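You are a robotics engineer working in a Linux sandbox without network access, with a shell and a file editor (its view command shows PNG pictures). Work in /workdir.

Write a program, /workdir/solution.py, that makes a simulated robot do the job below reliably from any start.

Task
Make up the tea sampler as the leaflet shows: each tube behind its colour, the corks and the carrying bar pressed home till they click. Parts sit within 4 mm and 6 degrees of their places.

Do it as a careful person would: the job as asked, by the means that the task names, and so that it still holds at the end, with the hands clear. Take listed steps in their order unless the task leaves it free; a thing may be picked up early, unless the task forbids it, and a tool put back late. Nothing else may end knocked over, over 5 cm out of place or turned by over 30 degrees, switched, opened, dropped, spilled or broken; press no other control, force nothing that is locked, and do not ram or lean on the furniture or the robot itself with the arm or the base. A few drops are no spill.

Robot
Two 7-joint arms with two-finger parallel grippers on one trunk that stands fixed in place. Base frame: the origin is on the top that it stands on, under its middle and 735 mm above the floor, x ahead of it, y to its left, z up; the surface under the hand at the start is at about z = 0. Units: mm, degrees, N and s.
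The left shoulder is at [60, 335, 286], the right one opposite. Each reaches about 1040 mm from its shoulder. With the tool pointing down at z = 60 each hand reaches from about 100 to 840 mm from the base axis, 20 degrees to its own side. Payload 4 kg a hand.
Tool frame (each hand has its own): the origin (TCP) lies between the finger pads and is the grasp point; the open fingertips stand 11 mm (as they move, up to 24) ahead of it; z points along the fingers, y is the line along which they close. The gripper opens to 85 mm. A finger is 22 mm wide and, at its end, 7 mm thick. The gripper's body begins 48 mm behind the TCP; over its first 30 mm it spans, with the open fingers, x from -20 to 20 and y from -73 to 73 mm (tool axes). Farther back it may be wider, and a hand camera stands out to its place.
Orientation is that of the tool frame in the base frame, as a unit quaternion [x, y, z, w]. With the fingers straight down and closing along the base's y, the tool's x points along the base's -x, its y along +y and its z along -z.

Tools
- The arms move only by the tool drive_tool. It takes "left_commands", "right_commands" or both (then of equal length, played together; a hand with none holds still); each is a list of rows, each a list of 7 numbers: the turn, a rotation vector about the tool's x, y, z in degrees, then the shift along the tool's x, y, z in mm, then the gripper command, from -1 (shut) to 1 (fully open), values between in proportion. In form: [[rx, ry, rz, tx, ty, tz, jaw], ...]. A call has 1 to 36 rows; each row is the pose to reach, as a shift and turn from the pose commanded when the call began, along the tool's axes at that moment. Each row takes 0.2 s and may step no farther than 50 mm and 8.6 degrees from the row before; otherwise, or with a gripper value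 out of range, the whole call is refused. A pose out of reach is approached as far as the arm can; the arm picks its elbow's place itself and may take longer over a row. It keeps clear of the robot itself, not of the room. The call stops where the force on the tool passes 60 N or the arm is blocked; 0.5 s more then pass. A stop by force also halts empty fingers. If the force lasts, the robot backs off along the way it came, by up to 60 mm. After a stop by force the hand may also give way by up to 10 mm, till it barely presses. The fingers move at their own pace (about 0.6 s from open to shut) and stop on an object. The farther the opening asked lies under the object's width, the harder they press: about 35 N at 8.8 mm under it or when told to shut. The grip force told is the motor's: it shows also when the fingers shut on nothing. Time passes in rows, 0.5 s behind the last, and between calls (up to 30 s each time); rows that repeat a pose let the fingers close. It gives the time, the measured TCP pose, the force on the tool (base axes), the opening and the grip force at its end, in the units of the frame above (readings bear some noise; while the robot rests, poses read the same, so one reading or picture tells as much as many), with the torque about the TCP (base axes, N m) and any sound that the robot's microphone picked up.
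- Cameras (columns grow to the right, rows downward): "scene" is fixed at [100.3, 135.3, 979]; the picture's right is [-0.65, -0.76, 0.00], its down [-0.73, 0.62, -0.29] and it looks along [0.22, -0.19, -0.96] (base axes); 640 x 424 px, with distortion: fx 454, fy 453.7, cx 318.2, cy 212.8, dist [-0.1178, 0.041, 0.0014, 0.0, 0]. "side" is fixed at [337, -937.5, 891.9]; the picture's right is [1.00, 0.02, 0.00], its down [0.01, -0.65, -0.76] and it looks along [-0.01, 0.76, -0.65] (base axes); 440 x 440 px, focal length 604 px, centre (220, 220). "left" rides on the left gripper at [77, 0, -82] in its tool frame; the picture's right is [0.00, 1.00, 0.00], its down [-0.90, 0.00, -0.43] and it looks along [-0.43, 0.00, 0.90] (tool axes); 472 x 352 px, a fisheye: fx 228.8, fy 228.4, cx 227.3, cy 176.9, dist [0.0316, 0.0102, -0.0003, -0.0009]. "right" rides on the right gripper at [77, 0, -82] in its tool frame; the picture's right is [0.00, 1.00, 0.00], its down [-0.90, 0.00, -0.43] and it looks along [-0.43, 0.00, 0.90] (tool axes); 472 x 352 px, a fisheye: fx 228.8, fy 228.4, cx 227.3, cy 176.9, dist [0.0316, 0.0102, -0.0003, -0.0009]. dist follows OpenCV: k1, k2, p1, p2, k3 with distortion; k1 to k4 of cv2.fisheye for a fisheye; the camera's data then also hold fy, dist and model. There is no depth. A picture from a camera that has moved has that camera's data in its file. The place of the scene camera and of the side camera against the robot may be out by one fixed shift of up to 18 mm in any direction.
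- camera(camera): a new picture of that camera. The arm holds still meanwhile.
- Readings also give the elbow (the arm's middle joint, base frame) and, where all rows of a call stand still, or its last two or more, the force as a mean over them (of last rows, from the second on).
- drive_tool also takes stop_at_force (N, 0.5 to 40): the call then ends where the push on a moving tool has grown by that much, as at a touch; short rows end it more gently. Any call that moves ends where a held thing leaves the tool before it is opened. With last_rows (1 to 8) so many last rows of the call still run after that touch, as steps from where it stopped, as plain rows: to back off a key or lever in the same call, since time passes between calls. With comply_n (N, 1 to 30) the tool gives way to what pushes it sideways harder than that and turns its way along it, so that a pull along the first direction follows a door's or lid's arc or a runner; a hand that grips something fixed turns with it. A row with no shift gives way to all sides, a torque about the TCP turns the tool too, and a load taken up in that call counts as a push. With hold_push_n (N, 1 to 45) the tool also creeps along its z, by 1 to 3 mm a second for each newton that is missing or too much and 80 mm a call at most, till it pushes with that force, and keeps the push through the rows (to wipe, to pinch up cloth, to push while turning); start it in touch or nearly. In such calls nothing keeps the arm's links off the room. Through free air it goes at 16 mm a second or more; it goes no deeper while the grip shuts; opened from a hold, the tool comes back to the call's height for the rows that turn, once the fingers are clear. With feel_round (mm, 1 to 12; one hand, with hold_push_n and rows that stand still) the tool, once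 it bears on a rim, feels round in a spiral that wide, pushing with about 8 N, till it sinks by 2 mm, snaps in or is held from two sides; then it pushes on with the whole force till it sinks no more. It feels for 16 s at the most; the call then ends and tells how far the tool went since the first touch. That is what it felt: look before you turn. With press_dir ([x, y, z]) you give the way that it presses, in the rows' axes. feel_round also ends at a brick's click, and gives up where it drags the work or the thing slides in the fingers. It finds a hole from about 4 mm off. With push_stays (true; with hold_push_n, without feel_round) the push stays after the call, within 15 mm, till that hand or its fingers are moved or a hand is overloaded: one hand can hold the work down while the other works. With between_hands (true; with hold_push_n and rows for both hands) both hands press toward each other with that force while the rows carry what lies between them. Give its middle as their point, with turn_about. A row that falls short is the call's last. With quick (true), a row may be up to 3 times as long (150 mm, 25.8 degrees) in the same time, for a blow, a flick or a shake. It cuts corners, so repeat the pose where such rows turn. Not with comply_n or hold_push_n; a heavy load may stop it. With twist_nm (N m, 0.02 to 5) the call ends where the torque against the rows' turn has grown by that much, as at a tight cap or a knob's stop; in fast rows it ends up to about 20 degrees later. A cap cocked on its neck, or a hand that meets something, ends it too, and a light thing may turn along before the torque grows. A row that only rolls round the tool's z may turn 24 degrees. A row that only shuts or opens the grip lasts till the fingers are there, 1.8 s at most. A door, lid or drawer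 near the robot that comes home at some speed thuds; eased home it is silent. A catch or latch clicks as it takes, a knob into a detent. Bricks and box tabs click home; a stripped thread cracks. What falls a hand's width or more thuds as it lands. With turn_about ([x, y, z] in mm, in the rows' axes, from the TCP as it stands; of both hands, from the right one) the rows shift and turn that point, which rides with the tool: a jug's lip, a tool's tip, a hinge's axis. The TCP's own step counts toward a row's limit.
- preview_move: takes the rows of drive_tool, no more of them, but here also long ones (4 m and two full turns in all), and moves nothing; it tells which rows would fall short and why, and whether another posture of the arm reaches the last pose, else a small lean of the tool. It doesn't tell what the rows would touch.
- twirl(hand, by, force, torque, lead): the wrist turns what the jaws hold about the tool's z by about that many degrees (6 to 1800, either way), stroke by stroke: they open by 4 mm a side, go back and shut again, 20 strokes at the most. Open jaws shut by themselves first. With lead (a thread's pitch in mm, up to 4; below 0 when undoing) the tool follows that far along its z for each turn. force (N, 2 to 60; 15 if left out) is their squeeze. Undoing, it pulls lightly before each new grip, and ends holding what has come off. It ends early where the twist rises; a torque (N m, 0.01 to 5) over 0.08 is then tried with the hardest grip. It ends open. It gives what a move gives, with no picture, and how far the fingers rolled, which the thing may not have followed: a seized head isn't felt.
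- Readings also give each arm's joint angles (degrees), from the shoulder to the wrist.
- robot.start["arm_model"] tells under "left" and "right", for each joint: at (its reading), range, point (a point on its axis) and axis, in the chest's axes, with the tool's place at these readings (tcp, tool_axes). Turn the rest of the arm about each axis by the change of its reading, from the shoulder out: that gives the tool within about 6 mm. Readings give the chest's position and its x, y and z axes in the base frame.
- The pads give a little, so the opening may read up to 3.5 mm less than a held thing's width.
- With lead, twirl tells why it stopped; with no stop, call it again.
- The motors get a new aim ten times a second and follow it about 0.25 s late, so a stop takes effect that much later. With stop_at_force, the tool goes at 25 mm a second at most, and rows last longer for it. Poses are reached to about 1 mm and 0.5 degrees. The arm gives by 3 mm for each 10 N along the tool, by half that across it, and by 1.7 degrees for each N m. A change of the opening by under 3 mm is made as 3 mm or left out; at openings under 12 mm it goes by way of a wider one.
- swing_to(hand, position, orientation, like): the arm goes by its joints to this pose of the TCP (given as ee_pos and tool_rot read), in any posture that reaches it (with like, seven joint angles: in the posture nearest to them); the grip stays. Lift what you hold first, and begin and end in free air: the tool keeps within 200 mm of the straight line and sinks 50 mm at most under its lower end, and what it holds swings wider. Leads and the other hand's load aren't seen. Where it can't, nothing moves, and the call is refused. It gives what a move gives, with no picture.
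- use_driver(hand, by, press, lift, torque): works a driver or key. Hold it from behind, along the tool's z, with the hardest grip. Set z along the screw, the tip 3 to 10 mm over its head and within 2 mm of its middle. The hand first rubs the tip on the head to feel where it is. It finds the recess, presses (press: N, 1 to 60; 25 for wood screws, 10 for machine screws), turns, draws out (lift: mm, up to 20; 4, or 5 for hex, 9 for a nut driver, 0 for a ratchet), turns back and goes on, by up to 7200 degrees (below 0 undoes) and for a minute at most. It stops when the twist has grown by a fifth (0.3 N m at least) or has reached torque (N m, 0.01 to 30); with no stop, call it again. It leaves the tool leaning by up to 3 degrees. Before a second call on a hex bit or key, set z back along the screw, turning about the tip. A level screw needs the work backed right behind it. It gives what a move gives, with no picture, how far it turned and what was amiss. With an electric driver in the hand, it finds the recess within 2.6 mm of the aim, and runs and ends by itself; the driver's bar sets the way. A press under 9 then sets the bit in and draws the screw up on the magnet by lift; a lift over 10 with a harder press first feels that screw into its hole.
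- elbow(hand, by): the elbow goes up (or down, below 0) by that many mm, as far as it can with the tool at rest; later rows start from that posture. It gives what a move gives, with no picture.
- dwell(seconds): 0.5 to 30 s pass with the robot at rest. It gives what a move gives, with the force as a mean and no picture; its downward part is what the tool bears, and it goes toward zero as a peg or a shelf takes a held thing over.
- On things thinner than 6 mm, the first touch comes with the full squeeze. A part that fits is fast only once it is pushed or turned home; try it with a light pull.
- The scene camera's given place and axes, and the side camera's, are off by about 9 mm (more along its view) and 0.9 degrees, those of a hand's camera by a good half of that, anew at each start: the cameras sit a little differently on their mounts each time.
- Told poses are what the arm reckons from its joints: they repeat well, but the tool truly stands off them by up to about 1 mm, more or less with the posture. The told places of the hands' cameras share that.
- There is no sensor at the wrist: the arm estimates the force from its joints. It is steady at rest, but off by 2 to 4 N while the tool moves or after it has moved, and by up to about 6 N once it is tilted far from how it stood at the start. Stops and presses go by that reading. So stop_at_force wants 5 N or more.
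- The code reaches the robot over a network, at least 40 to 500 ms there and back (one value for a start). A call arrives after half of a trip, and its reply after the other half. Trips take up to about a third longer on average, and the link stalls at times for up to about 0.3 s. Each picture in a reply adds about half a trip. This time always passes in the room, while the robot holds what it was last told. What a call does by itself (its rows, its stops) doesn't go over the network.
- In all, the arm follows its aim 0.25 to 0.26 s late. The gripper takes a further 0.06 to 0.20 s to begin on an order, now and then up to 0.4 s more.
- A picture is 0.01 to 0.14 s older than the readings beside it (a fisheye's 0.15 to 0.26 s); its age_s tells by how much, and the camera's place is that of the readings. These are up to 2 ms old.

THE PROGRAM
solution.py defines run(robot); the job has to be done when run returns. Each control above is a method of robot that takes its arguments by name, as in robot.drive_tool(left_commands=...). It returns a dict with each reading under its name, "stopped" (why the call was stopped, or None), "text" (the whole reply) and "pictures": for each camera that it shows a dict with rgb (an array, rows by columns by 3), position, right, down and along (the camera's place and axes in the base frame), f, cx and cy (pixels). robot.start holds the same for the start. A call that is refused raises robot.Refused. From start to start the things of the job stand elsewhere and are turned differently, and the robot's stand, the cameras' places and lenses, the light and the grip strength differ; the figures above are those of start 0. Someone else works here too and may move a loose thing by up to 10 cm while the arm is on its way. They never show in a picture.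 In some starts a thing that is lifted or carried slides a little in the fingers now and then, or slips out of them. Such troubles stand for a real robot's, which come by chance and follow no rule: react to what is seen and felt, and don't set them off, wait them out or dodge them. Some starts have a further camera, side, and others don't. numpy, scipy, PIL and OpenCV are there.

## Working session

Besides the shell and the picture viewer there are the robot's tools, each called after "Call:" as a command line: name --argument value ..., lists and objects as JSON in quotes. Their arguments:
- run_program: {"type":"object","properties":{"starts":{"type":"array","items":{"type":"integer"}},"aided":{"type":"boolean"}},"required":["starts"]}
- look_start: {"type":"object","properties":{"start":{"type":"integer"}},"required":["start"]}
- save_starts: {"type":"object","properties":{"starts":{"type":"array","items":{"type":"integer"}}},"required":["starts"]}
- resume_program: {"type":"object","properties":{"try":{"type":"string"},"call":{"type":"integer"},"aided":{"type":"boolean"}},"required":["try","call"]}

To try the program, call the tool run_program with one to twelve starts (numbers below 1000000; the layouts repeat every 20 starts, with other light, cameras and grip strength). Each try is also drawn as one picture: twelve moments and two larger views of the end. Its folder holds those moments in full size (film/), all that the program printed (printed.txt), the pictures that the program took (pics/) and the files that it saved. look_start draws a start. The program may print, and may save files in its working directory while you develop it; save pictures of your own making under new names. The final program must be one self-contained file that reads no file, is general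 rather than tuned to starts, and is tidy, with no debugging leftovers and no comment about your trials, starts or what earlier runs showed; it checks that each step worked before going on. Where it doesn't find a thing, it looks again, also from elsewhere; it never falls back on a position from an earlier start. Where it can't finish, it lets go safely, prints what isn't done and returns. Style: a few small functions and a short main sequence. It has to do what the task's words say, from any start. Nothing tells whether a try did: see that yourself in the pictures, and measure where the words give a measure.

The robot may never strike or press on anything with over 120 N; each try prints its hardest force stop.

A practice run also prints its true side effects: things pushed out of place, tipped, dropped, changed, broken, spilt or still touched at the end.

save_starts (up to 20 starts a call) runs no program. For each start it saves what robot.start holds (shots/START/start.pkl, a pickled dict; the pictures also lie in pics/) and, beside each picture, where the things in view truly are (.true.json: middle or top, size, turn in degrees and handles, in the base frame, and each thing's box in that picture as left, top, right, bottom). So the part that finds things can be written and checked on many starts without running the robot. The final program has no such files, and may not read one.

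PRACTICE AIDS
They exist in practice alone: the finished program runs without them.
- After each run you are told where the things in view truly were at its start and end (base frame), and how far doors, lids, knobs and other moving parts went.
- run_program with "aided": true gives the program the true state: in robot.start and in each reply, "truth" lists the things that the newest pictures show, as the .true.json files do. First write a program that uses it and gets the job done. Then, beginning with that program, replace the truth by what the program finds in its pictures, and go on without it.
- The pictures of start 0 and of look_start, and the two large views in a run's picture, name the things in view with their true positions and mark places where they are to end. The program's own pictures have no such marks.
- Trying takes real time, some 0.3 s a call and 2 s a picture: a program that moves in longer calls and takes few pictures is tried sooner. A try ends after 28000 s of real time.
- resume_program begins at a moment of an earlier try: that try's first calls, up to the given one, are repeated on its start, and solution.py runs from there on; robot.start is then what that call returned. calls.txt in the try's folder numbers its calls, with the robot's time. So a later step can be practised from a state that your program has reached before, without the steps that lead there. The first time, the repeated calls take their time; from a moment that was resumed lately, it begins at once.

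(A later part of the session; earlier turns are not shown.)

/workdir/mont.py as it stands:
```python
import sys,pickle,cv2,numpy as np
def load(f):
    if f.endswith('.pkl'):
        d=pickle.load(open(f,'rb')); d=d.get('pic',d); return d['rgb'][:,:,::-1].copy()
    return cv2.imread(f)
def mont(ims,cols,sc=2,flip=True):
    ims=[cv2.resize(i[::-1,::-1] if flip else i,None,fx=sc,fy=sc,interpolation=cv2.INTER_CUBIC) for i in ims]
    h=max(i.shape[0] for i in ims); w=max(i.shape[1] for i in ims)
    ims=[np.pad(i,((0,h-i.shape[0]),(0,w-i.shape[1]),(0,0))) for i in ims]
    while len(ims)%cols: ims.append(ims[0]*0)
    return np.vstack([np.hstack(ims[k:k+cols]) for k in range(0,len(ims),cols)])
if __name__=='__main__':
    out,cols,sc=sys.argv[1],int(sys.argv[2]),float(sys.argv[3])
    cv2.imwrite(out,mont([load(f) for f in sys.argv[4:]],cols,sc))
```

```bash
cd /workdir; head -22 runs/005_start0/printed.txt | cut -c1-250; R=runs/005_start0; python3 mont.py v/a.png 3 1.3 $R/p?.pkl
```

```text
l go [350 330 300] -> [349.5, 330.1, 300.1] F [1.7, -0.6, -0.1] w 85.2 None t 3.4 g 0.0 T [0.11, -0.02, -0.02] []
r go [311  -4 200] -> [310.9, -3.8, 199.6] F [1.1, -0.2, 0.0] w 56.0 None t 6.7 g 0.0 T [0.05, 0.2, 0.08] []
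r go [310.8  -4.   80. ] -> [311.3, -4.2, 80.6] F [0.5, 0.7, -1.5] w 56.0 None t 8.3 g 0.1 T [-0.12, 0.07, -0.07] []
     err [ 0.5 -0.2  0.6] 0.08
r go [310.8  -4.   80. ] -> [310.7, -3.5, 79.1] F [0.4, 0.8, -0.7] w 56.0 None t 9.5 g 0.1 T [-0.07, 0.08, 0.03] []
     err [-0.1  0.5 -0.9] 0.08
r go [310.8  -4.   80. ] -> [311.0, -4.2, 80.7] F [0.3, 1.3, -1.2] w 56.0 None t 10.6 g 0.0 T [-0.29, 0.06, -0.07] []
     err [ 0.2 -0.2  0.7] 0.08
r go [310.8  -4.   80. ] -> [311.1, -4.4, 79.7] F [0.9, 0.6, -0.2] w 56.0 None t 11.8 g 0.0 T [-0.12, 0.24, 0.0] []
     err [ 0.3 -0.4 -0.3] 0.4
dict_keys(['stopped', 'text', 'taken', 'truth', 'pictures'])
r go [310.8  -4.   34. ] -> [309.8, -4.0, 34.1] F [2.4, 1.9, -0.5] w 56.0 None t 13.7 g 0.0 T [-0.32, 0.47, 0.01] []
     err [-1.   0.   0.1] 0.18
r go [310.8  -4.   34. ] -> [311.5, -3.7, 34.3] F [2.2, 1.5, -0.1] w 56.0 None t 14.8 g 0.0 T [-0.32, 0.4, -0.02] []
     err [0.7 0.3 0.3] 0.18
r go [310.8  -4.   34. ] -> [311.5, -3.7, 34.3] F [2.2, 1.6, -0.1] w 56.0 None t 16.0 g 0.1 T [-0.33, 0.4, -0.02] []
     err [0.7 0.3 0.3] 0.18
r go [310.8  -4.   34. ] -> [310.0, -3.7, 33.3] F [1.2, 1.7, -1.4] w 56.0 None t 17.1 g 0.1 T [-0.3, 0.26, 0.0] []
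     err [-0.8  0.3 -0.7] 0.6
r go [310.   -3.7  33.3] -> [310.5, -4.1, 33.3] F [0.3, 1.1, -1.1] w 44.0 None t 19.4 g 34.6 T [-0.11, 0.05, -0.06] []
r go [310.8  -4.  180. ] -> [309.8, -5.4, 180.5] F [0.8, 1.5, -2.0] w 44.0 None t 21.4 g 34.4 T [-0.29, 0.19, -0.05] []
r go [421.2  -4.1 168. ] -> [421.9, -3.6, 167.3] F [1.1, 1.7, -0.8] w 44.0 None t 23.3 g 34.5 T [-0.38, 0.21, -0.02] []
```

View /workdir/v/a.png

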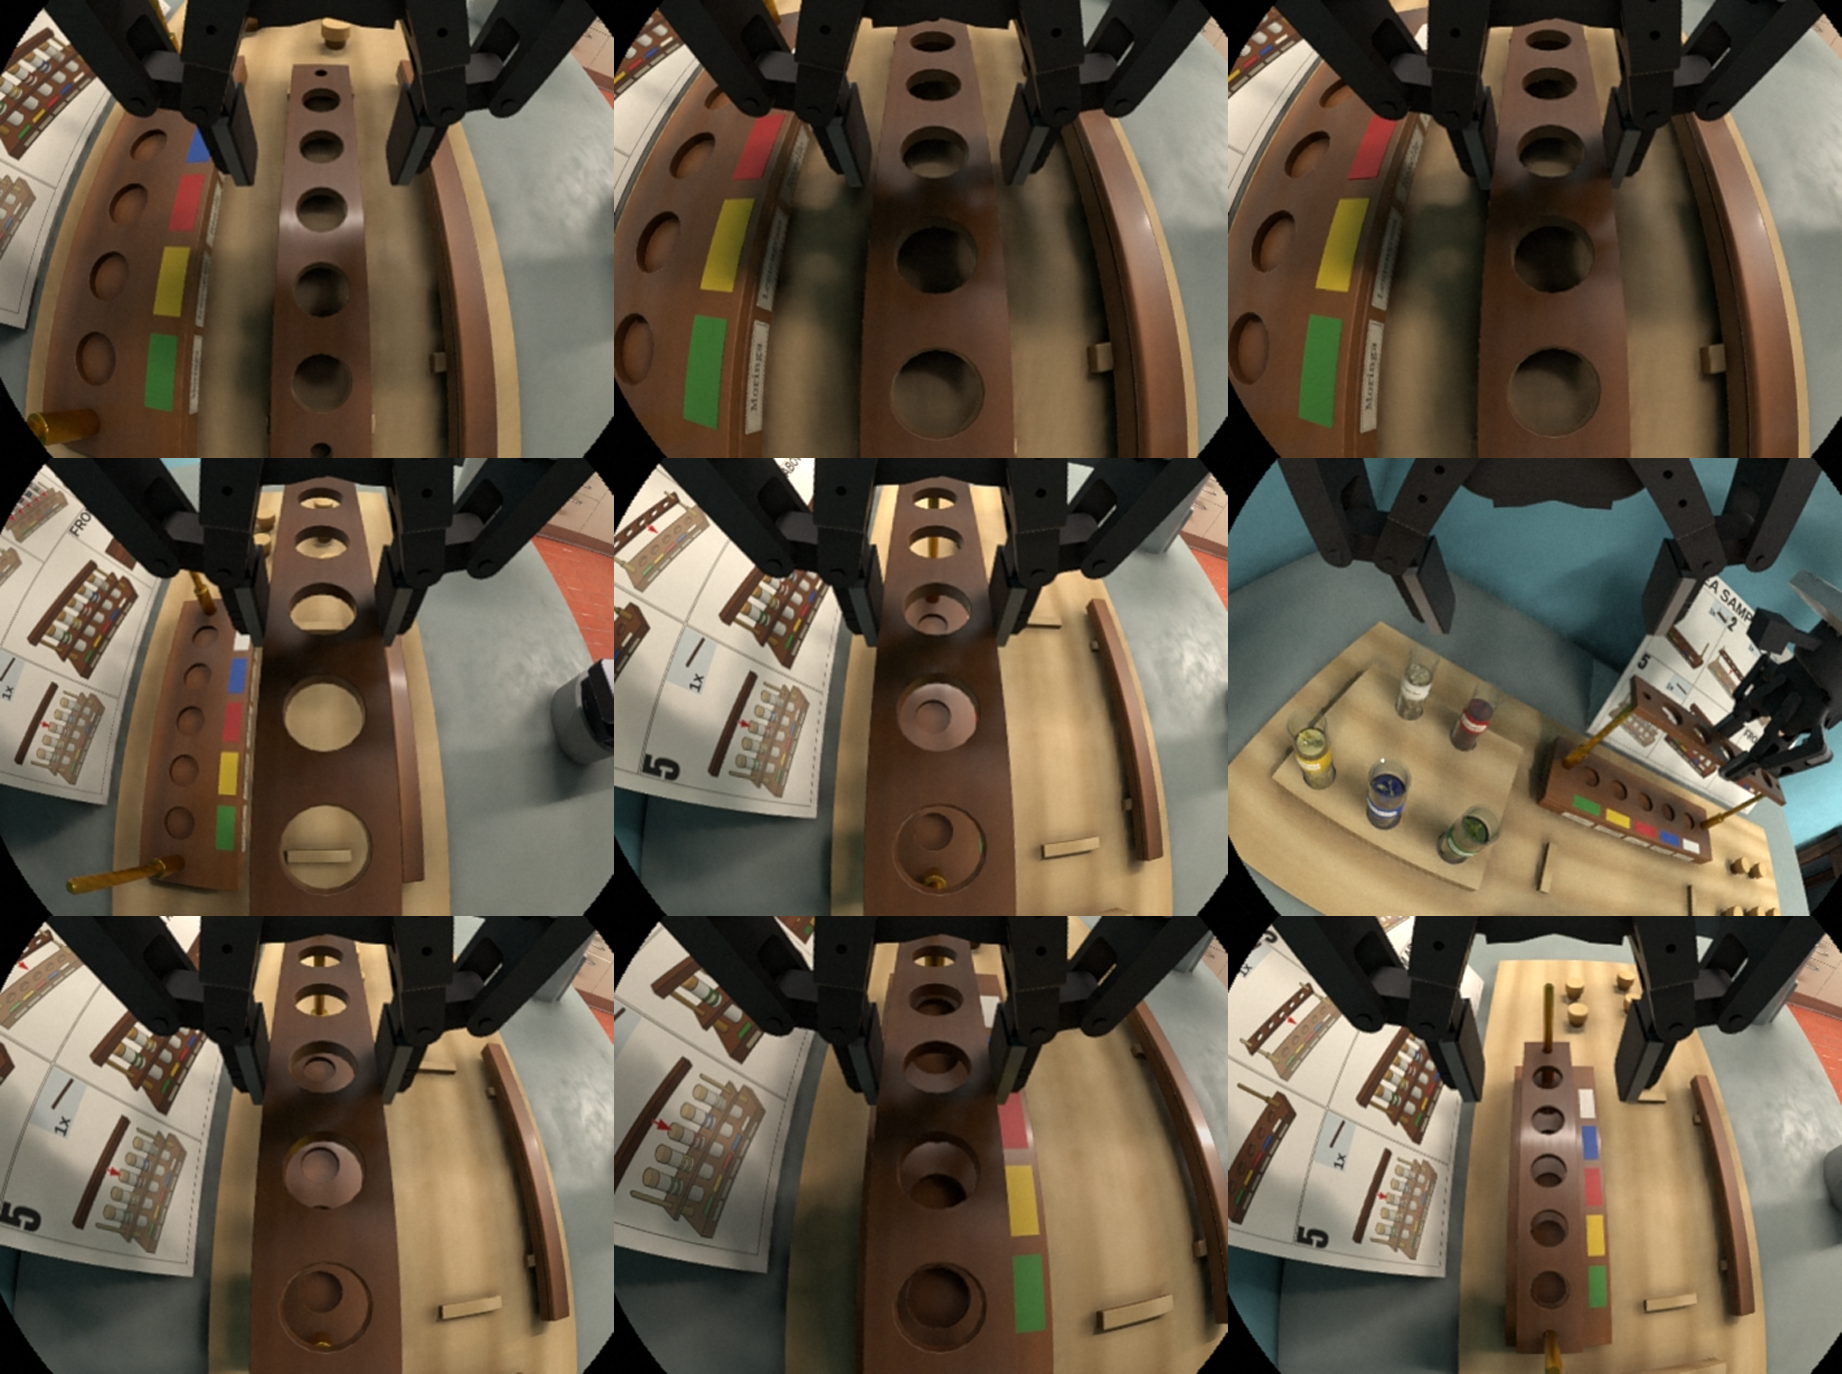

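```bash
cd /workdir; cat > base.py <<'E'
import numpy as np, pickle, cv2
from scipy.spatial.transform import Rotation as Rot
np.set_printoptions(precision=2,suppress=True,linewidth=170)
DOWN = Rot.from_quat([0,1,0,0])
def ori(yaw=0., pitch=0., roll=0.):
    return Rot.from_euler('z',yaw,degrees=True)*Rot.from_euler('y',-pitch,degrees=True)*Rot.from_euler('x',roll,degrees=True)*DOWN
def J(w): return float(np.clip(w/42.5-1,-1,1))
class Arm:
    def __init__(s, robot, side, st):
        s.robot=robot; s.side=side; s.st=st; s.jaw=J(st['r'][side+'_grip_width']) if st['r'][side+'_gripper_force']<5 else -1.; s.cp=s.p; s.cR=s.R
    @property
    def p(s): return np.array(s.st['r'][s.side+'_ee_pos'],float)
    @property
    def R(s): return Rot.from_quat(s.st['r'][s.side+'_tool_rot'])
    def log(s,r):
        s.st['r']=r
        print(s.side[0],s.cp,'e',s.p-s.cp,(s.R*s.cR.inv()).as_rotvec(degrees=True),'F',r[s.side+'_contact_force'],'T',r[s.side+'_wrist_torque'],'w',r[s.side+'_grip_width'],'g',r[s.side+'_gripper_force'],'t',r['time_s'],[l for l in r['text'].split('\n') if not l.startswith(('left','right','chest','time_s'))])
    def go(s,p=None,R=None,jaw=None,step=40.,hold=1,**kw):
        p0,R0=s.cp,s.cR
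        R=R0 if R is None else R
        p=p0 if p is None else np.array(p,float)
        if jaw is not None: s.jaw=jaw
        d=R0.inv().apply(p-p0); rv=(R0.inv()*R).as_rotvec(degrees=True)
        n=int(max(1,np.ceil(np.linalg.norm(d)/step),np.ceil(np.linalg.norm(rv)/7.5)))
        rows=[[*(rv*k/n),*(d*k/n),s.jaw] for k in range(1,n+1)]
        rows+= [rows[-1]]*hold
        r=s.robot.drive_tool(**{s.side+'_commands':[[float(a) for a in q] for q in rows]},**kw)
        s.st['r']=r; s.cp,s.cR=p,R
        if r['stopped'] and np.linalg.norm(d)>0:
            u=(p-p0)/np.linalg.norm(p-p0); s.cp=p0+u*((s.p-p0)@u)
        if 'hold_push_n' in kw: s.cp=np.array([*s.cp[:2],s.p[2]]) if 'feel_round' not in kw else s.p
        s.log(r)
        return r
    def sync(s):
        r=s.robot.swing_to(hand=s.side,position=list(map(float,s.cp)),orientation=list(map(float,s.cR.as_quat())),like=s.st['r'][s.side+'_joint angles'])
        print('sync',end=' '); s.log(r)
    def snap(s,name,cam=None):
        r=s.robot.camera(camera=cam or s.side)
        p=r['pictures'][cam or s.side]
        pickle.dump(dict(pic=p,p=s.p,q=s.R.as_quat(),truth=r.get('truth')),open(name+'.pkl','wb'))
        s.truth=r.get('truth')
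        return p
E
cat base.py > solution.py; cat >> solution.py <<'E'
def run(robot):
    st={'r':robot.start}
    L=Arm(robot,'left',st); R=Arm(robot,'right',st)
    R.cR=ori(-90); R.sync()
    print(robot.preview_move(right_commands=[[0,0,0,0,0,-10,1]])['text'])
    R.go([341,-264,200])
    O=ori(90)
    L.go([291,196,200],O,jaw=J(45)); L.sync()
    for k,(x,y) in enumerate([(291,196),(291,316),(391,226),(291,256),(391,286)]):
        L.go([x,y,200],O,jaw=J(45))
        L.go([x,y,140]); 
        if k==0: L.snap('t0')
        L.go([x,y,105],step=10)
        L.go(jaw=-1,hold=3)
        L.go([x,y,140],step=15)
        L.go([x,y,260])
        if k==0: L.snap('t1')
        yy=-4.1+86-43*k
        L.go([421.4,yy,260]); L.go([421.4,yy,185])
        if k==0: L.snap('t2')
        L.go([421.4,yy,110],step=5,stop_at_force=8)
        if k==0: L.snap('t3')
        L.go(jaw=J(45),hold=2)
        L.go([421.4,yy,200])
        if k in (0,4): L.snap(f't4{k}')
    L.go([350,330,300],ori(30))
E
```

```text
(no output)
```

Call:
resume_program --try "runs/005_start0" --call 35 --aided true

```text
start 0: the program ran to its end; ended at 166 s after 67 calls; force stops 0; side effects: none; picture: runs/006_start0/film.png
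truly, at the start (base frame, mm): hole plate middle [311.0, -4.0, 21.0], turned -90.0 degrees; green tea tube middle [291.0, 196.0, 57.0], turned -90.0 degrees; yellow tea tube middle [291.0, 316.0, 57.0], turned -90.0 degrees; red tea tube middle [391.0, 226.0, 57.0], turned -90.0 degrees; blue tea tube middle [291.0, 256.0, 57.0], turned -90.0 degrees; white tea tube middle [391.0, 286.0, 57.0], turned -90.0 degrees; cork middle [297.0, -191.0, 22.0], turned 29.0 degrees; cork middle [301.0, -264.0, 22.0], turned -90.0 degrees; cork middle [301.0, -324.0, 22.0], turned -90.0 degrees; cork middle [381.0, -234.0, 22.0], turned -90.0 degrees; cork middle [381.0, -294.0, 22.0], turned -90.0 degrees; carrying bar middle [241.0, -4.0, 26.0], turned -90.0 degrees; sampler rack middle [413.0, -4.0, 79.0], turned -90.0 degrees; sampler work board middle [351.0, -4.0, 16.0], turned -90.0 degrees; sampler leaflet middle [614.0, -133.0, 133.0], turned -90.0 degrees
truly, at the end (base frame, mm): hole plate middle [422.0, -4.0, 71.0], turned -90.0 degrees; green tea tube middle [422.0, 83.0, 75.0], turned -90.0 degrees; yellow tea tube middle [422.0, 39.0, 75.0], turned -90.0 degrees; red tea tube middle [422.0, -4.0, 75.0], turned -90.0 degrees; blue tea tube middle [421.0, -48.0, 75.0], turned -90.0 degrees; white tea tube middle [422.0, -90.0, 75.0], turned -90.0 degrees; cork middle [297.0, -191.0, 22.0], turned 29.0 degrees; cork middle [301.0, -264.0, 22.0], turned -90.0 degrees; cork middle [301.0, -324.0, 22.0], turned -90.0 degrees; cork middle [381.0, -234.0, 22.0], turned -90.0 degrees; cork middle [381.0, -294.0, 22.0], turned -90.0 degrees; carrying bar middle [241.0, -4.0, 26.0], turned -90.0 degrees; sampler leaflet middle [614.0, -133.0, 133.0], turned -90.0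 degrees; sampler rack middle [414.0, -4.0, 79.0], turned -90.0 degrees; sampler work board middle [351.0, -4.0, 16.0], turned -90.0 degrees
 0.1 -0.1 -0.1] [ 0.    0.   -0.16] F [1.2, -0.3, 0.5] T [-0.15, 0.15, 0.03] w 24.8 g 34.7 t 132.7 []
l [421.4 -47.1 122.8] e [-0.4 -0.2  0. ] [-0.08  0.08 -0.16] F [1.5, 0.1, 1.9] T [-0.1, 0.24, 0.05] w 24.8 g 35.0 t 136.4 ["stopped in row 15 (left hand): the force on the tool changed by as much as was asked; the commanded pose now lies on the row's line, as far along as the tool got"]
l [421.4 -47.1 122.8] e [-0.4 -0.2  0. ] [-0.08  0.08 -0.16] F [1.8, 0.1, 1.2] T [-0.13, 0.18, 0.05] w 44.8 g 0.0 t 137.9 []
l [421.4 -47.1 200. ] e [-0.3  0.2  0.5] [-0.08  0.08 -0.16] F [0.5, 0.5, -0.4] T [-0.14, 0.16, -0.14] w 44.8 g 0.0 t 139.2 []
l [391. 286. 200.] e [-0.1  0.2 -0.4] [-0.16  0.   -0.16] F [-0.3, 0.1, 0.0] T [-0.07, -0.24, -0.07] w 44.8 g 0.1 t 141.9 []
l [391. 286. 140.] e [-0.2 -0.6 -0.6] [ 0.    0.16 -0.16] F [0.0, 0.3, 0.1] T [0.0, 0.0, 0.13] w 44.8 g 0.0 t 143.3 []
l [391. 286. 105.] e [ 0.2 -0.1 -0.4] [ 0.    0.16 -0.16] F [0.5, 0.6, 0.3] T [-0.22, 0.1, 0.08] w 44.8 g 0.0 t 145.0 []
l [391. 286. 105.] e [ 0.2 -0.1 -0.2] [ 0.    0.16 -0.16] F [0.5, 0.6, 0.5] T [-0.21, 0.15, 0.08] w 24.8 g 35.0 t 146.9 []
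l [391. 286. 140.] e [-0.2  0.  -0.5] [ 0.    0.16 -0.16] F [0.7, -0.7, -0.1] T [0.2, 0.0, -0.02] w 24.8 g 34.3 t 148.4 []
l [391. 286. 260.] e [ 0.  -0.6 -0.3] [ 0.    0.16 -0.16] F [0.7, -0.6, 1.1] T [0.03, 0.07, -0.2] w 24.8 g 34.8 t 149.9 []
l [421.4 -90.1 260. ] e [-0.3 -0.7 -0.3] [-0.08  0.08 -0.16] F [-0.9, 0.1, -0.6] T [-0.06, -0.09, 0.01] w 24.8 g 34.6 t 153.0 []
l [421.4 -90.1 185. ] e [-0.3  0.4  0. ] [-0.08  0.08 -0.16] F [1.4, 0.2, 0.1] T [-0.1, 0.16, 0.06] w 24.8 g 34.6 t 154.3 []
l [421.4 -90.1 122.7] e [0.7 0.2 0. ] [ 0.    0.16 -0.16] F [0.2, -1.1, 0.2] T [0.21, 0.13, -0.01] w 24.8 g 34.6 t 158.1 ["stopped in row 15 (left hand): the force on the tool changed by as much as was asked; the commanded pose now lies on the row's line, as far along as the tool got"]
l [421.4 -90.1 122.7] e [0.8 0.2 0. ] [ 0.    0.16 -0.16] F [0.4, -1.4, -0.5] T [0.18, 0.08, -0.01] w 44.8 g 0.1 t 159.8 []
l [421.4 -90.1 200. ] e [-0.3 -0.4  0.2] [-0.08  0.08 -0.16] F [1.2, 0.6, -1.1] T [-0.12, -0.02, -0.11] w 44.8 g 0.0 t 161.2 []
l [351.57 320.77 297.8 ] e [-1.37 -0.57  1.4 ] [ 0.4  -0.6   0.74] F [1.7, 0.2, 0.7] T [-0.07, 0.2, 0.03] w 44.8 g 0.0 t 165.4 ['the left upper arm leant on something, up to 32 N', 'stops so far: 1', 'stopped in row 12 (left hand): the arm was blocked (upper arm on something outside); the commanded pose is now the measured one']
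```

```bash
cd /workdir; head -34 runs/006_start0/printed.txt | cut -c1-220; R=runs/006_start0; python3 mont.py v/a.png 3 1.3 $R/t*.pkl
```

```text
sync r [422.3  -4.9 200.5] e [0.  0.  0.5] [ 0.   -0.16 -0.  ] F [0.5, 1.9, -0.9] T [-0.33, 0.18, -0.02] w 56.4 g 0.1 t 47.8 []
every row is in reach
r [ 341. -264.  200.] e [-0.4 -0.1  0.2] [ 0.08 -0.24 -0.16] F [2.6, 1.0, 0.1] T [-0.13, 0.46, 0.01] w 56.4 g 0.0 t 50.4 []
l [291. 196. 200.] e [-0.1  0.8  0. ] [-0.   -0.16  0.  ] F [1.0, 0.0, 0.9] T [-0.07, 0.27, 0.08] w 45.2 g 0.1 t 53.9 []
sync l [291. 196. 200.] e [-0.1  1.   0.1] [-0.   -0.16 -0.16] F [1.0, 0.0, 0.8] T [-0.05, 0.27, 0.08] w 45.2 g 0.0 t 54.9 []
l [291. 196. 200.] e [-0.1  1.   0. ] [-0.   -0.16 -0.16] F [1.0, 0.1, 0.9] T [-0.08, 0.27, 0.08] w 45.2 g 0.0 t 56.0 []
l [291. 196. 140.] e [-0.5 -0.2 -0.4] [-0.   -0.16 -0.16] F [1.8, 0.6, 1.0] T [-0.1, 0.22, 0.14] w 45.2 g 0.0 t 57.3 []
l [291. 196. 105.] e [-0.6 -0.5 -0.2] [-0. -0.  0.] F [1.5, -0.4, 1.4] T [0.08, 0.17, -0.07] w 45.2 g 0.1 t 59.4 []
l [291. 196. 105.] e [-0.5 -0.4 -0.1] [-0. -0.  0.] F [2.3, -0.4, 1.8] T [0.04, 0.24, -0.07] w 24.8 g 34.6 t 61.3 []
l [291. 196. 140.] e [-0.4  0.1 -0.2] [-0. -0.  0.] F [0.2, -0.1, -0.7] T [-0.17, 0.02, -0.07] w 24.8 g 35.2 t 62.8 []
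l [291. 196. 260.] e [0.  0.2 0.1] [ 0.    0.   -0.08] F [1.7, -0.1, -0.5] T [-0.09, 0.18, -0.09] w 24.8 g 34.8 t 64.3 []
l [421.4  81.9 260. ] e [-0.6  0.1 -0.6] [ 0.    0.   -0.08] F [0.2, 1.2, -0.6] T [-0.15, 0.01, -0.03] w 24.8 g 34.7 t 66.7 []
l [421.4  81.9 185. ] e [-0.4  0.1  0.1] [-0.   -0.16 -0.08] F [0.9, -0.1, -0.1] T [0.21, -0.03, -0.08] w 24.8 g 34.5 t 68.0 []
l [421.4  81.9 123. ] e [-0.1  0.2  0. ] [ 0.    0.   -0.08] F [0.2, 0.4, 1.0] T [-0.25, 0.1, 0.13] w 24.8 g 34.4 t 72.0 ["stopped in row 15 (left hand): the force on the tool changed by as much as was asked; the command
l [421.4  81.9 123. ] e [-0.1  0.2 -0.1] [-0. -0.  0.] F [0.7, 0.3, 0.0] T [-0.3, 0.05, 0.12] w 44.8 g 0.0 t 73.8 []
l [421.4  81.9 200. ] e [ 0.1 -0.1  0.3] [-0.16  0.    0.  ] F [0.4, -0.4, -0.5] T [-0.03, -0.01, -0.19] w 44.8 g 0.1 t 75.2 []
l [291. 316. 200.] e [ 0.3 -0.1 -0.1] [-0. -0.  0.] F [0.9, -0.5, 1.4] T [0.02, -0.07, -0.09] w 44.8 g 0.0 t 78.1 []
l [291. 316. 140.] e [ 0.2 -0.6 -0.4] [ 0.    0.16 -0.08] F [0.4, 1.0, 0.8] T [-0.19, 0.07, 0.05] w 44.8 g 0.1 t 79.4 []
l [291. 316. 105.] e [-0.2 -0.5  0. ] [ 0.    0.16 -0.08] F [1.5, 0.5, -0.5] T [-0.15, 0.32, -0.06] w 44.8 g 0.0 t 81.2 []
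l [291. 316. 105.] e [0.2 0.1 0.1] [-0. -0.  0.] F [0.6, 0.0, 0.0] T [-0.06, 0.3, -0.02] w 24.8 g 35.2 t 83.1 []
l [291. 316. 140.] e [0.2 0.1 0.2] [-0. -0.  0.] F [0.4, 1.1, -0.5] T [-0.25, 0.04, -0.03] w 24.8 g 35.2 t 84.6 []
l [291. 316. 260.] e [0.1 0.1 0.1] [-0. -0.  0.] F [0.7, -0.8, -0.4] T [-0.09, -0.08, -0.04] w 24.8 g 34.7 t 86.3 []
l [421.4  38.9 260. ] e [ 0.5  0.1 -0.3] [-0. -0.  0.] F [1.0, -0.1, 0.6] T [-0.18, 0.21, 0.08] w 24.8 g 35.1 t 89.1 []
l [421.4  38.9 185. ] e [ 0.4 -0.  -0.3] [-0. -0.  0.] F [1.2, 0.7, 0.1] T [-0.29, 0.0, 0.02] w 24.8 g 34.8 t 90.4 []
l [421.4  38.9 123.2] e [0.  0.2 0. ] [0.08 0.08 0.  ] F [0.5, 1.5, 1.1] T [-0.07, 0.06, -0.09] w 24.8 g 34.8 t 94.1 ["stopped in row 15 (left hand): the force on the tool changed by as much as was asked; the commanded p
l [421.4  38.9 123.2] e [0.1 0.1 0. ] [0.   0.16 0.  ] F [0.9, 1.1, 0.3] T [-0.1, 0.01, -0.1] w 44.8 g 0.0 t 95.8 []
l [421.4  38.9 200. ] e [-0.4 -0.  -0.3] [-0. -0.  0.] F [1.6, 0.5, 0.3] T [-0.11, 0.36, -0.25] w 44.8 g 0.0 t 97.2 []
l [391. 226. 200.] e [-0.3 -0.3  0. ] [-0. -0.  0.] F [1.8, 0.7, 0.7] T [-0.19, 0.28, 0.04] w 44.8 g 0.0 t 99.1 []
l [391. 226. 140.] e [-0.1 -0.1 -0.6] [0.08 0.08 0.  ] F [0.7, -0.2, 0.3] T [0.07, 0.01, 0.17] w 44.8 g 0.2 t 100.4 []
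l [391. 226. 105.] e [-0.5  0.4 -0.4] [0.08 0.08 0.  ] F [1.6, -0.2, 0.1] T [0.02, 0.16, -0.06] w 44.8 g 0.1 t 102.1 []
l [391. 226. 105.] e [-0.4  0.4 -0.2] [0.08 0.08 0.  ] F [1.6, -0.1, 0.4] T [0.04, 0.13, -0.05] w 24.8 g 34.8 t 104.0 []
l [391. 226. 140.] e [-0.4  0.   0.1] [0.08 0.08 0.  ] F [0.8, 1.1, -0.8] T [-0.22, 0.12, -0.13] w 24.8 g 34.9 t 105.5 []
l [391. 226. 260.] e [ 0.2  0.3 -0.6] [0.08 0.08 0.  ] F [0.6, 0.5, -0.5] T [0.1, -0.16, -0.2] w 24.8 g 34.9 t 107.0 []
l [421.4  -4.1 260. ] e [-0.2 -0.4 -0.7] [0.   0.16 0.  ] F [0.4, 1.7, 0.2] T [-0.32, 0.02, 0.0] w 24.8 g 34.7 t 109.3 []
```

View /workdir/v/a.png

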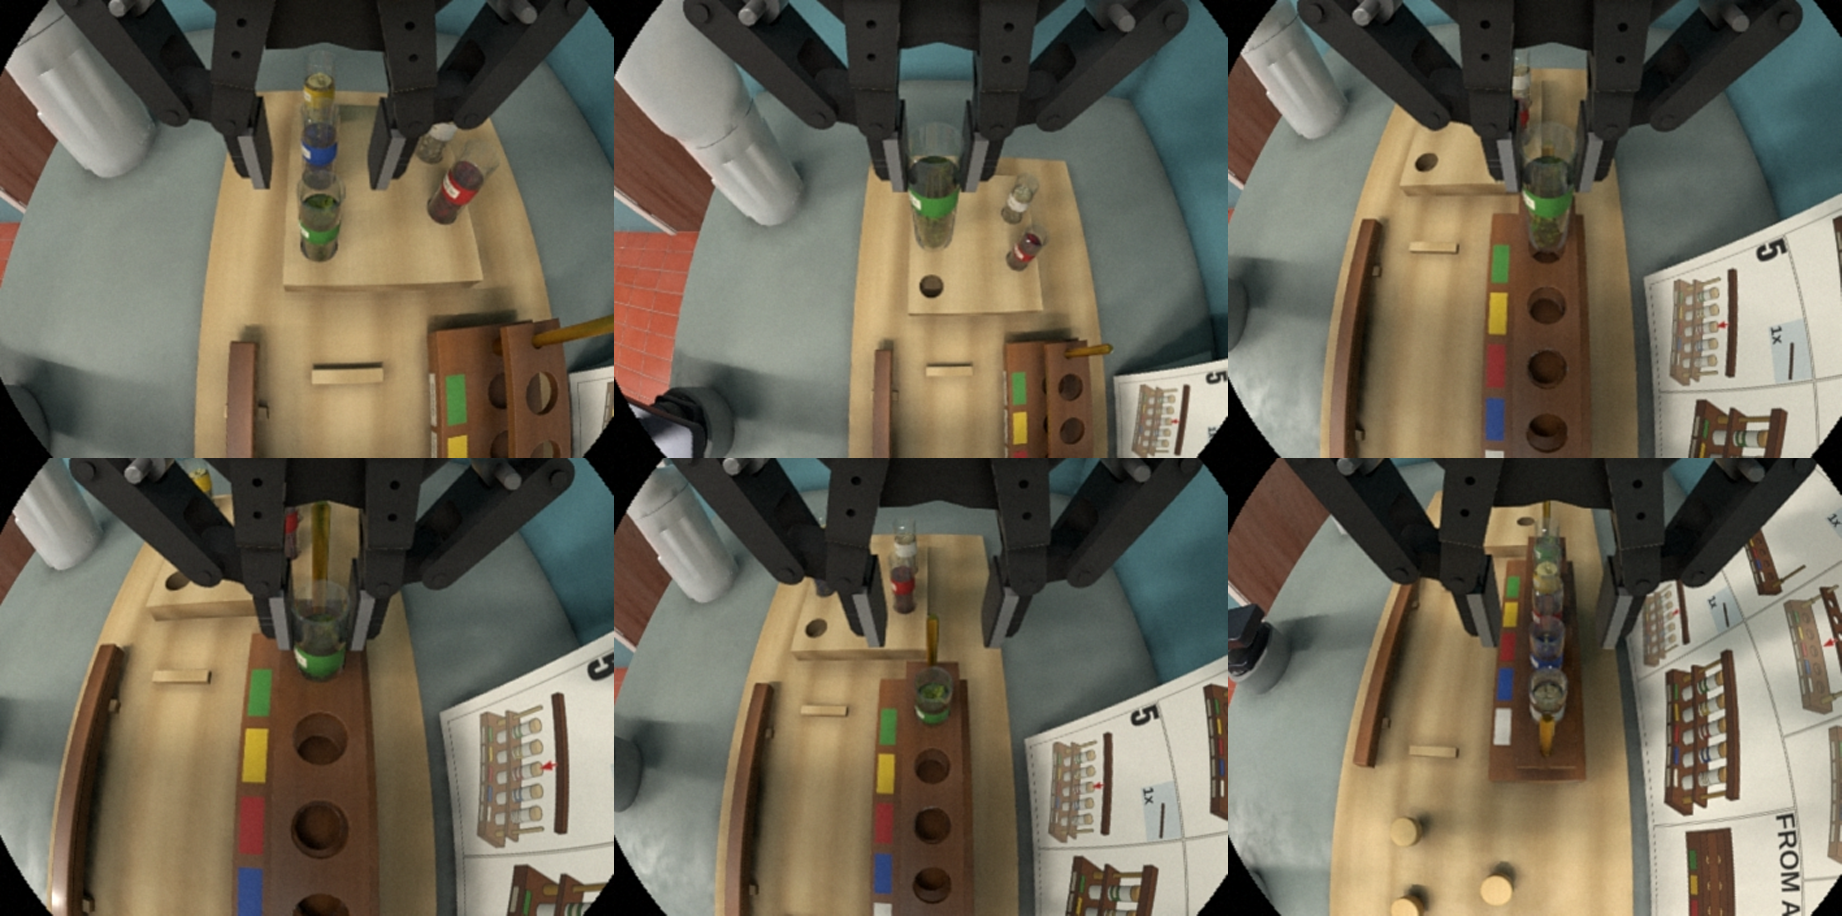

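View /workdir/runs/006_start0/film.png

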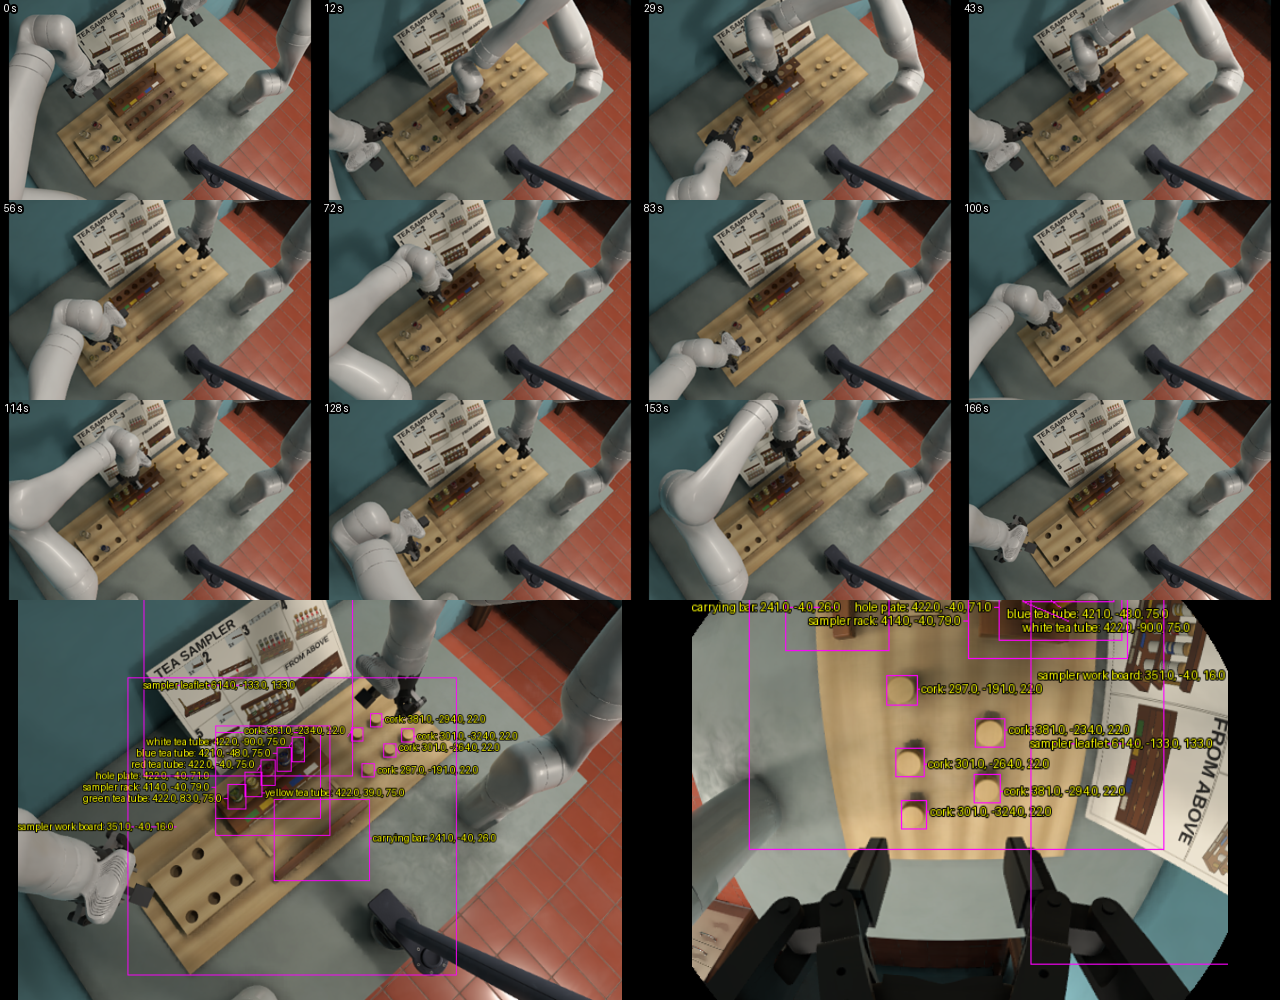

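```bash
cd /workdir; tail -3 runs/006_start0/calls.txt; sed -i "s/,'t',r\['time_s'\],/,'el',r[s.side+'_elbow'],'t',r['time_s'],/; s/\[l for l in r\['text'\]/[l[:230] for l in r['text']/" base.py
cat base.py > solution.py; cat >> solution.py <<'E'
def run(robot):
    st={'r':robot.start}
    L=Arm(robot,'left',st); R=Arm(robot,'right',st)
    print(robot.start['left_elbow'],robot.start['left_joint angles'])
    L.log(robot.elbow(hand='left',by=200)); print(st['r']['left_joint angles'])
    O=ori(-90); R.cR=O
    for k,(x,y) in enumerate([(297,-191),(301,-264),(301,-324),(381,-234),(381,-294)]):
        R.go([x,y,200],O,jaw=J(45))
        R.go([x,y,80]); 
        if k==0: R.snap('t0')
        R.go([x,y,45],step=10)
        R.go(jaw=-1,hold=3)
        R.go([x,y,200])
        if k==0: R.snap('t1')
        yy=-4.1+86-43*k
        R.go([421.5,yy,200]); R.go([421.5,yy,165])
        if k==0: R.snap('t2')
        if k<2:
            for z in range(160,138,-2):
                r=R.go([421.5,yy,z],hold=2)
                if r['right_contact_force'][2]>30: break
        elif k==2:
            R.go([421.5,yy,140],step=3,stop_at_force=8)
            R.go(hold=10,hold_push_n=25)
        else:
            R.go([421.5,yy,140],step=3,stop_at_force=30)
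        if k==0: R.snap('t3')
        R.go(jaw=J(45),hold=2)
        R.go([421.5,yy,200])
        if k in (0,4): R.snap(f't4{k}')
    R.go([241,-4,200],jaw=J(34)); R.go([241,-4,80]); R.snap('u0')
    R.go([241,-4,43],step=10); R.go(jaw=-1,hold=3); R.go([241,-4,300]); R.snap('u1')
    R.go([300,-100,330],ori(-90,0,-50)); robot.camera(camera='side'); robot.camera(camera='scene')
    R.go([300,-100,330],ori(-90,0,50)); robot.camera(camera='side'); robot.camera(camera='scene')
    R.go([300,-100,330],ori(0,0,0)); R.go([300,-100,330],ori(0,0,-75)); robot.camera(camera='side'); robot.camera(camera='scene')
    R.go([300,-100,330],ori(0,0,0)); R.go([300,-4,250],O)
E
```

```text
100 161.2 s drive_tool
101 161.4 s camera
102 165.4 s drive_tool
```

Call:
resume_program --try "runs/006_start0" --call 102 --aided true

```text
start 0: the program ran to its end; ended at 322 s after 97 calls; force stops 0; side effects: sampler handle is still touched; picture: runs/007_start0/film.png
truly, at the start (base frame, mm): hole plate middle [311.0, -4.0, 21.0], turned -90.0 degrees; green tea tube middle [291.0, 196.0, 57.0], turned -90.0 degrees; yellow tea tube middle [291.0, 316.0, 57.0], turned -90.0 degrees; red tea tube middle [391.0, 226.0, 57.0], turned -90.0 degrees; blue tea tube middle [291.0, 256.0, 57.0], turned -90.0 degrees; white tea tube middle [391.0, 286.0, 57.0], turned -90.0 degrees; cork middle [297.0, -191.0, 22.0], turned 29.0 degrees; cork middle [301.0, -264.0, 22.0], turned -90.0 degrees; cork middle [301.0, -324.0, 22.0], turned -90.0 degrees; cork middle [381.0, -234.0, 22.0], turned -90.0 degrees; cork middle [381.0, -294.0, 22.0], turned -90.0 degrees; carrying bar middle [241.0, -4.0, 26.0], turned -90.0 degrees; sampler rack middle [413.0, -4.0,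 79.0], turned -90.0 degrees; sampler work board middle [351.0, -4.0, 16.0], turned -90.0 degrees; sampler leaflet middle [614.0, -133.0, 133.0], turned -90.0 degrees
truly, at the end (base frame, mm): hole plate middle [422.0, -4.0, 71.0], turned -90.0 degrees; green tea tube middle [422.0, 83.0, 75.0], turned -90.0 degrees; yellow tea tube middle [422.0, 40.0, 75.0], turned -90.0 degrees; red tea tube middle [422.0, -4.0, 75.0], turned -90.0 degrees; blue tea tube middle [422.0, -47.0, 75.0], turned -90.0 degrees; white tea tube middle [421.0, -90.0, 75.0], turned -91.0 degrees; cork middle [422.0, 82.0, 124.0], turned 29.0 degrees; cork middle [422.0, 40.0, 124.0], turned -90.0 degrees; cork middle [422.0, -4.0, 123.0], turned -90.0 degrees; cork middle [420.0, -50.0, 129.0], turned -95.0 degrees; cork middle [419.0, -88.0, 129.0], turned -88.0 degrees; carrying bar middle [301.0, -6.0, 232.0], turned -89.0 degrees; sampler work board middle [351.0, -4.0, 16.0], turned -90.0 degrees; sampler rack middle [414.0, -4.0, 79.0], turned -90.0 degrees; sampler leaflet middle [614.0, -133.0, 133.0], turned -90.0 degrees
2.   3.2 -1.3] [ 0.65 -0.32  0.16] F [1.5, 1.9, 0.0] T [-0.34, 0.19, -0.08] w 26.8 g 35.3 el [283.0, -316.1, 643.0] t 283.6 ['stops so far: 1']
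r [421.5 -90.1 140. ] e [ 4.3  6.9 10.8] [ 0.81 -1.13  0.16] F [-1.5, 1.5, 22.7] T [-0.4, 0.04, 0.02] w 26.8 g 34.3 el [287.9, -310.0, 638.9] t 286.3 ['stops so far: 1']
r [421.5 -90.1 140. ] e [ 4.3  7.2 11.6] [ 0.81 -1.13  0.16] F [1.0, 0.9, -0.7] T [-0.08, 0.17, -0.07] w 44.8 g 0.0 el [287.1, -310.1, 639.0] t 288.9 ['stops so far: 1']
r [421.5 -90.1 200. ] e [ 2.1  3.5 -0.8] [ 0.73 -0.57  0.16] F [-0.9, 1.5, -0.3] T [-0.21, 0.02, -0.05] w 44.8 g 0.0 el [263.9, -321.8, 654.1] t 290.2 ['stops so far: 1']
r [241.  -4. 200.] e [ 1.7  2.8 -1.3] [ 0.73 -0.57  0.16] F [1.1, 1.0, -0.7] T [-0.15, 0.17, -0.1] w 34.0 g 0.0 el [202.1, -266.9, 676.9] t 292.5 ['stops so far: 1']
r [241.  -4.  80.] e [ 1.8  3.6 -1.5] [ 0.49 -0.32  0.16] F [0.7, 1.2, 0.3] T [-0.2, 0.11, -0.02] w 34.0 g 0.0 el [254.0, -197.0, 635.1] t 294.0 ['stops so far: 1']
r [241.  -4.  43.] e [ 2.6  4.3 -1.4] [ 0.49 -0.32  0.16] F [0.0, 0.4, 0.4] T [-0.1, -0.08, -0.15] w 34.0 g 0.0 el [267.0, -171.1, 615.9] t 296.1 ['stops so far: 1']
r [241.  -4.  43.] e [ 2.7  4.3 -1.2] [ 0.49 -0.32  0.16] F [0.5, 0.4, 0.7] T [-0.07, -0.02, -0.16] w 18.0 g 35.1 el [267.0, -171.1, 615.9] t 298.0 ['stops so far: 1']
r [241.  -4. 300.] e [ 1.2  1.7 -0.8] [ 0.49 -0.32  0.16] F [0.5, 1.5, -1.8] T [-0.19, 0.18, -0.09] w 18.0 g 34.8 el [161.1, -298.2, 693.1] t 300.3 ['stops so far: 1']
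r [ 300. -100.  330.] e [ 2.2  1.6 -1.8] [ 0.4  -0.17  0.08] F [2.7, 0.4, -2.8] T [-0.06, 0.59, -0.04] w 18.0 g 35.0 el [341.0, -333.0, 599.1] t 302.9 ['stops so far: 1']
r [ 300. -100.  330.] e [ 1.6  1.5 -1.7] [ 0.58 -0.3   0.09] F [2.4, 1.3, -1.4] T [-0.05, 0.23, -0.22] w 18.0 g 34.3 el [-156.0, -290.9, 645.0] t 307.4 ['stops so far: 1']
r [ 300. -100.  330.] e [ 1.6  2.  -2.5] [ 0.69 -0.34  0.46] F [1.4, 0.2, -1.1] T [0.0, 0.26, -0.14] w 18.0 g 35.1 el [81.0, -317.1, 705.9] t 311.7 ['stops so far: 1']
r [ 300. -100.  330.] e [ 1.2  2.2 -2.2] [ 0.6  -0.27  0.21] F [4.8, 0.2, -0.3] T [0.07, 0.35, -0.7] w 18.0 g 34.7 el [74.1, 14.8, 527.0] t 315.1 ['stops so far: 1']
r [ 300. -100.  330.] e [ 1.2  1.7 -1.2] [ 0.57 -0.23  0.11] F [2.4, 1.0, -1.9] T [-0.17, 0.46, -0.06] w 18.0 g 34.8 el [66.9, -302.0, 706.1] t 318.9 ['stops so far: 1']
r [300.  -4. 250.] e [ 1.6  3.1 -1.1] [ 0.65 -0.32  0.49] F [0.7, -0.5, -0.5] T [0.09, 0.24, 0.0] w 18.0 g 34.2 el [41.1, -147.9, 665.0] t 322.2 ['stops so far: 1']
```

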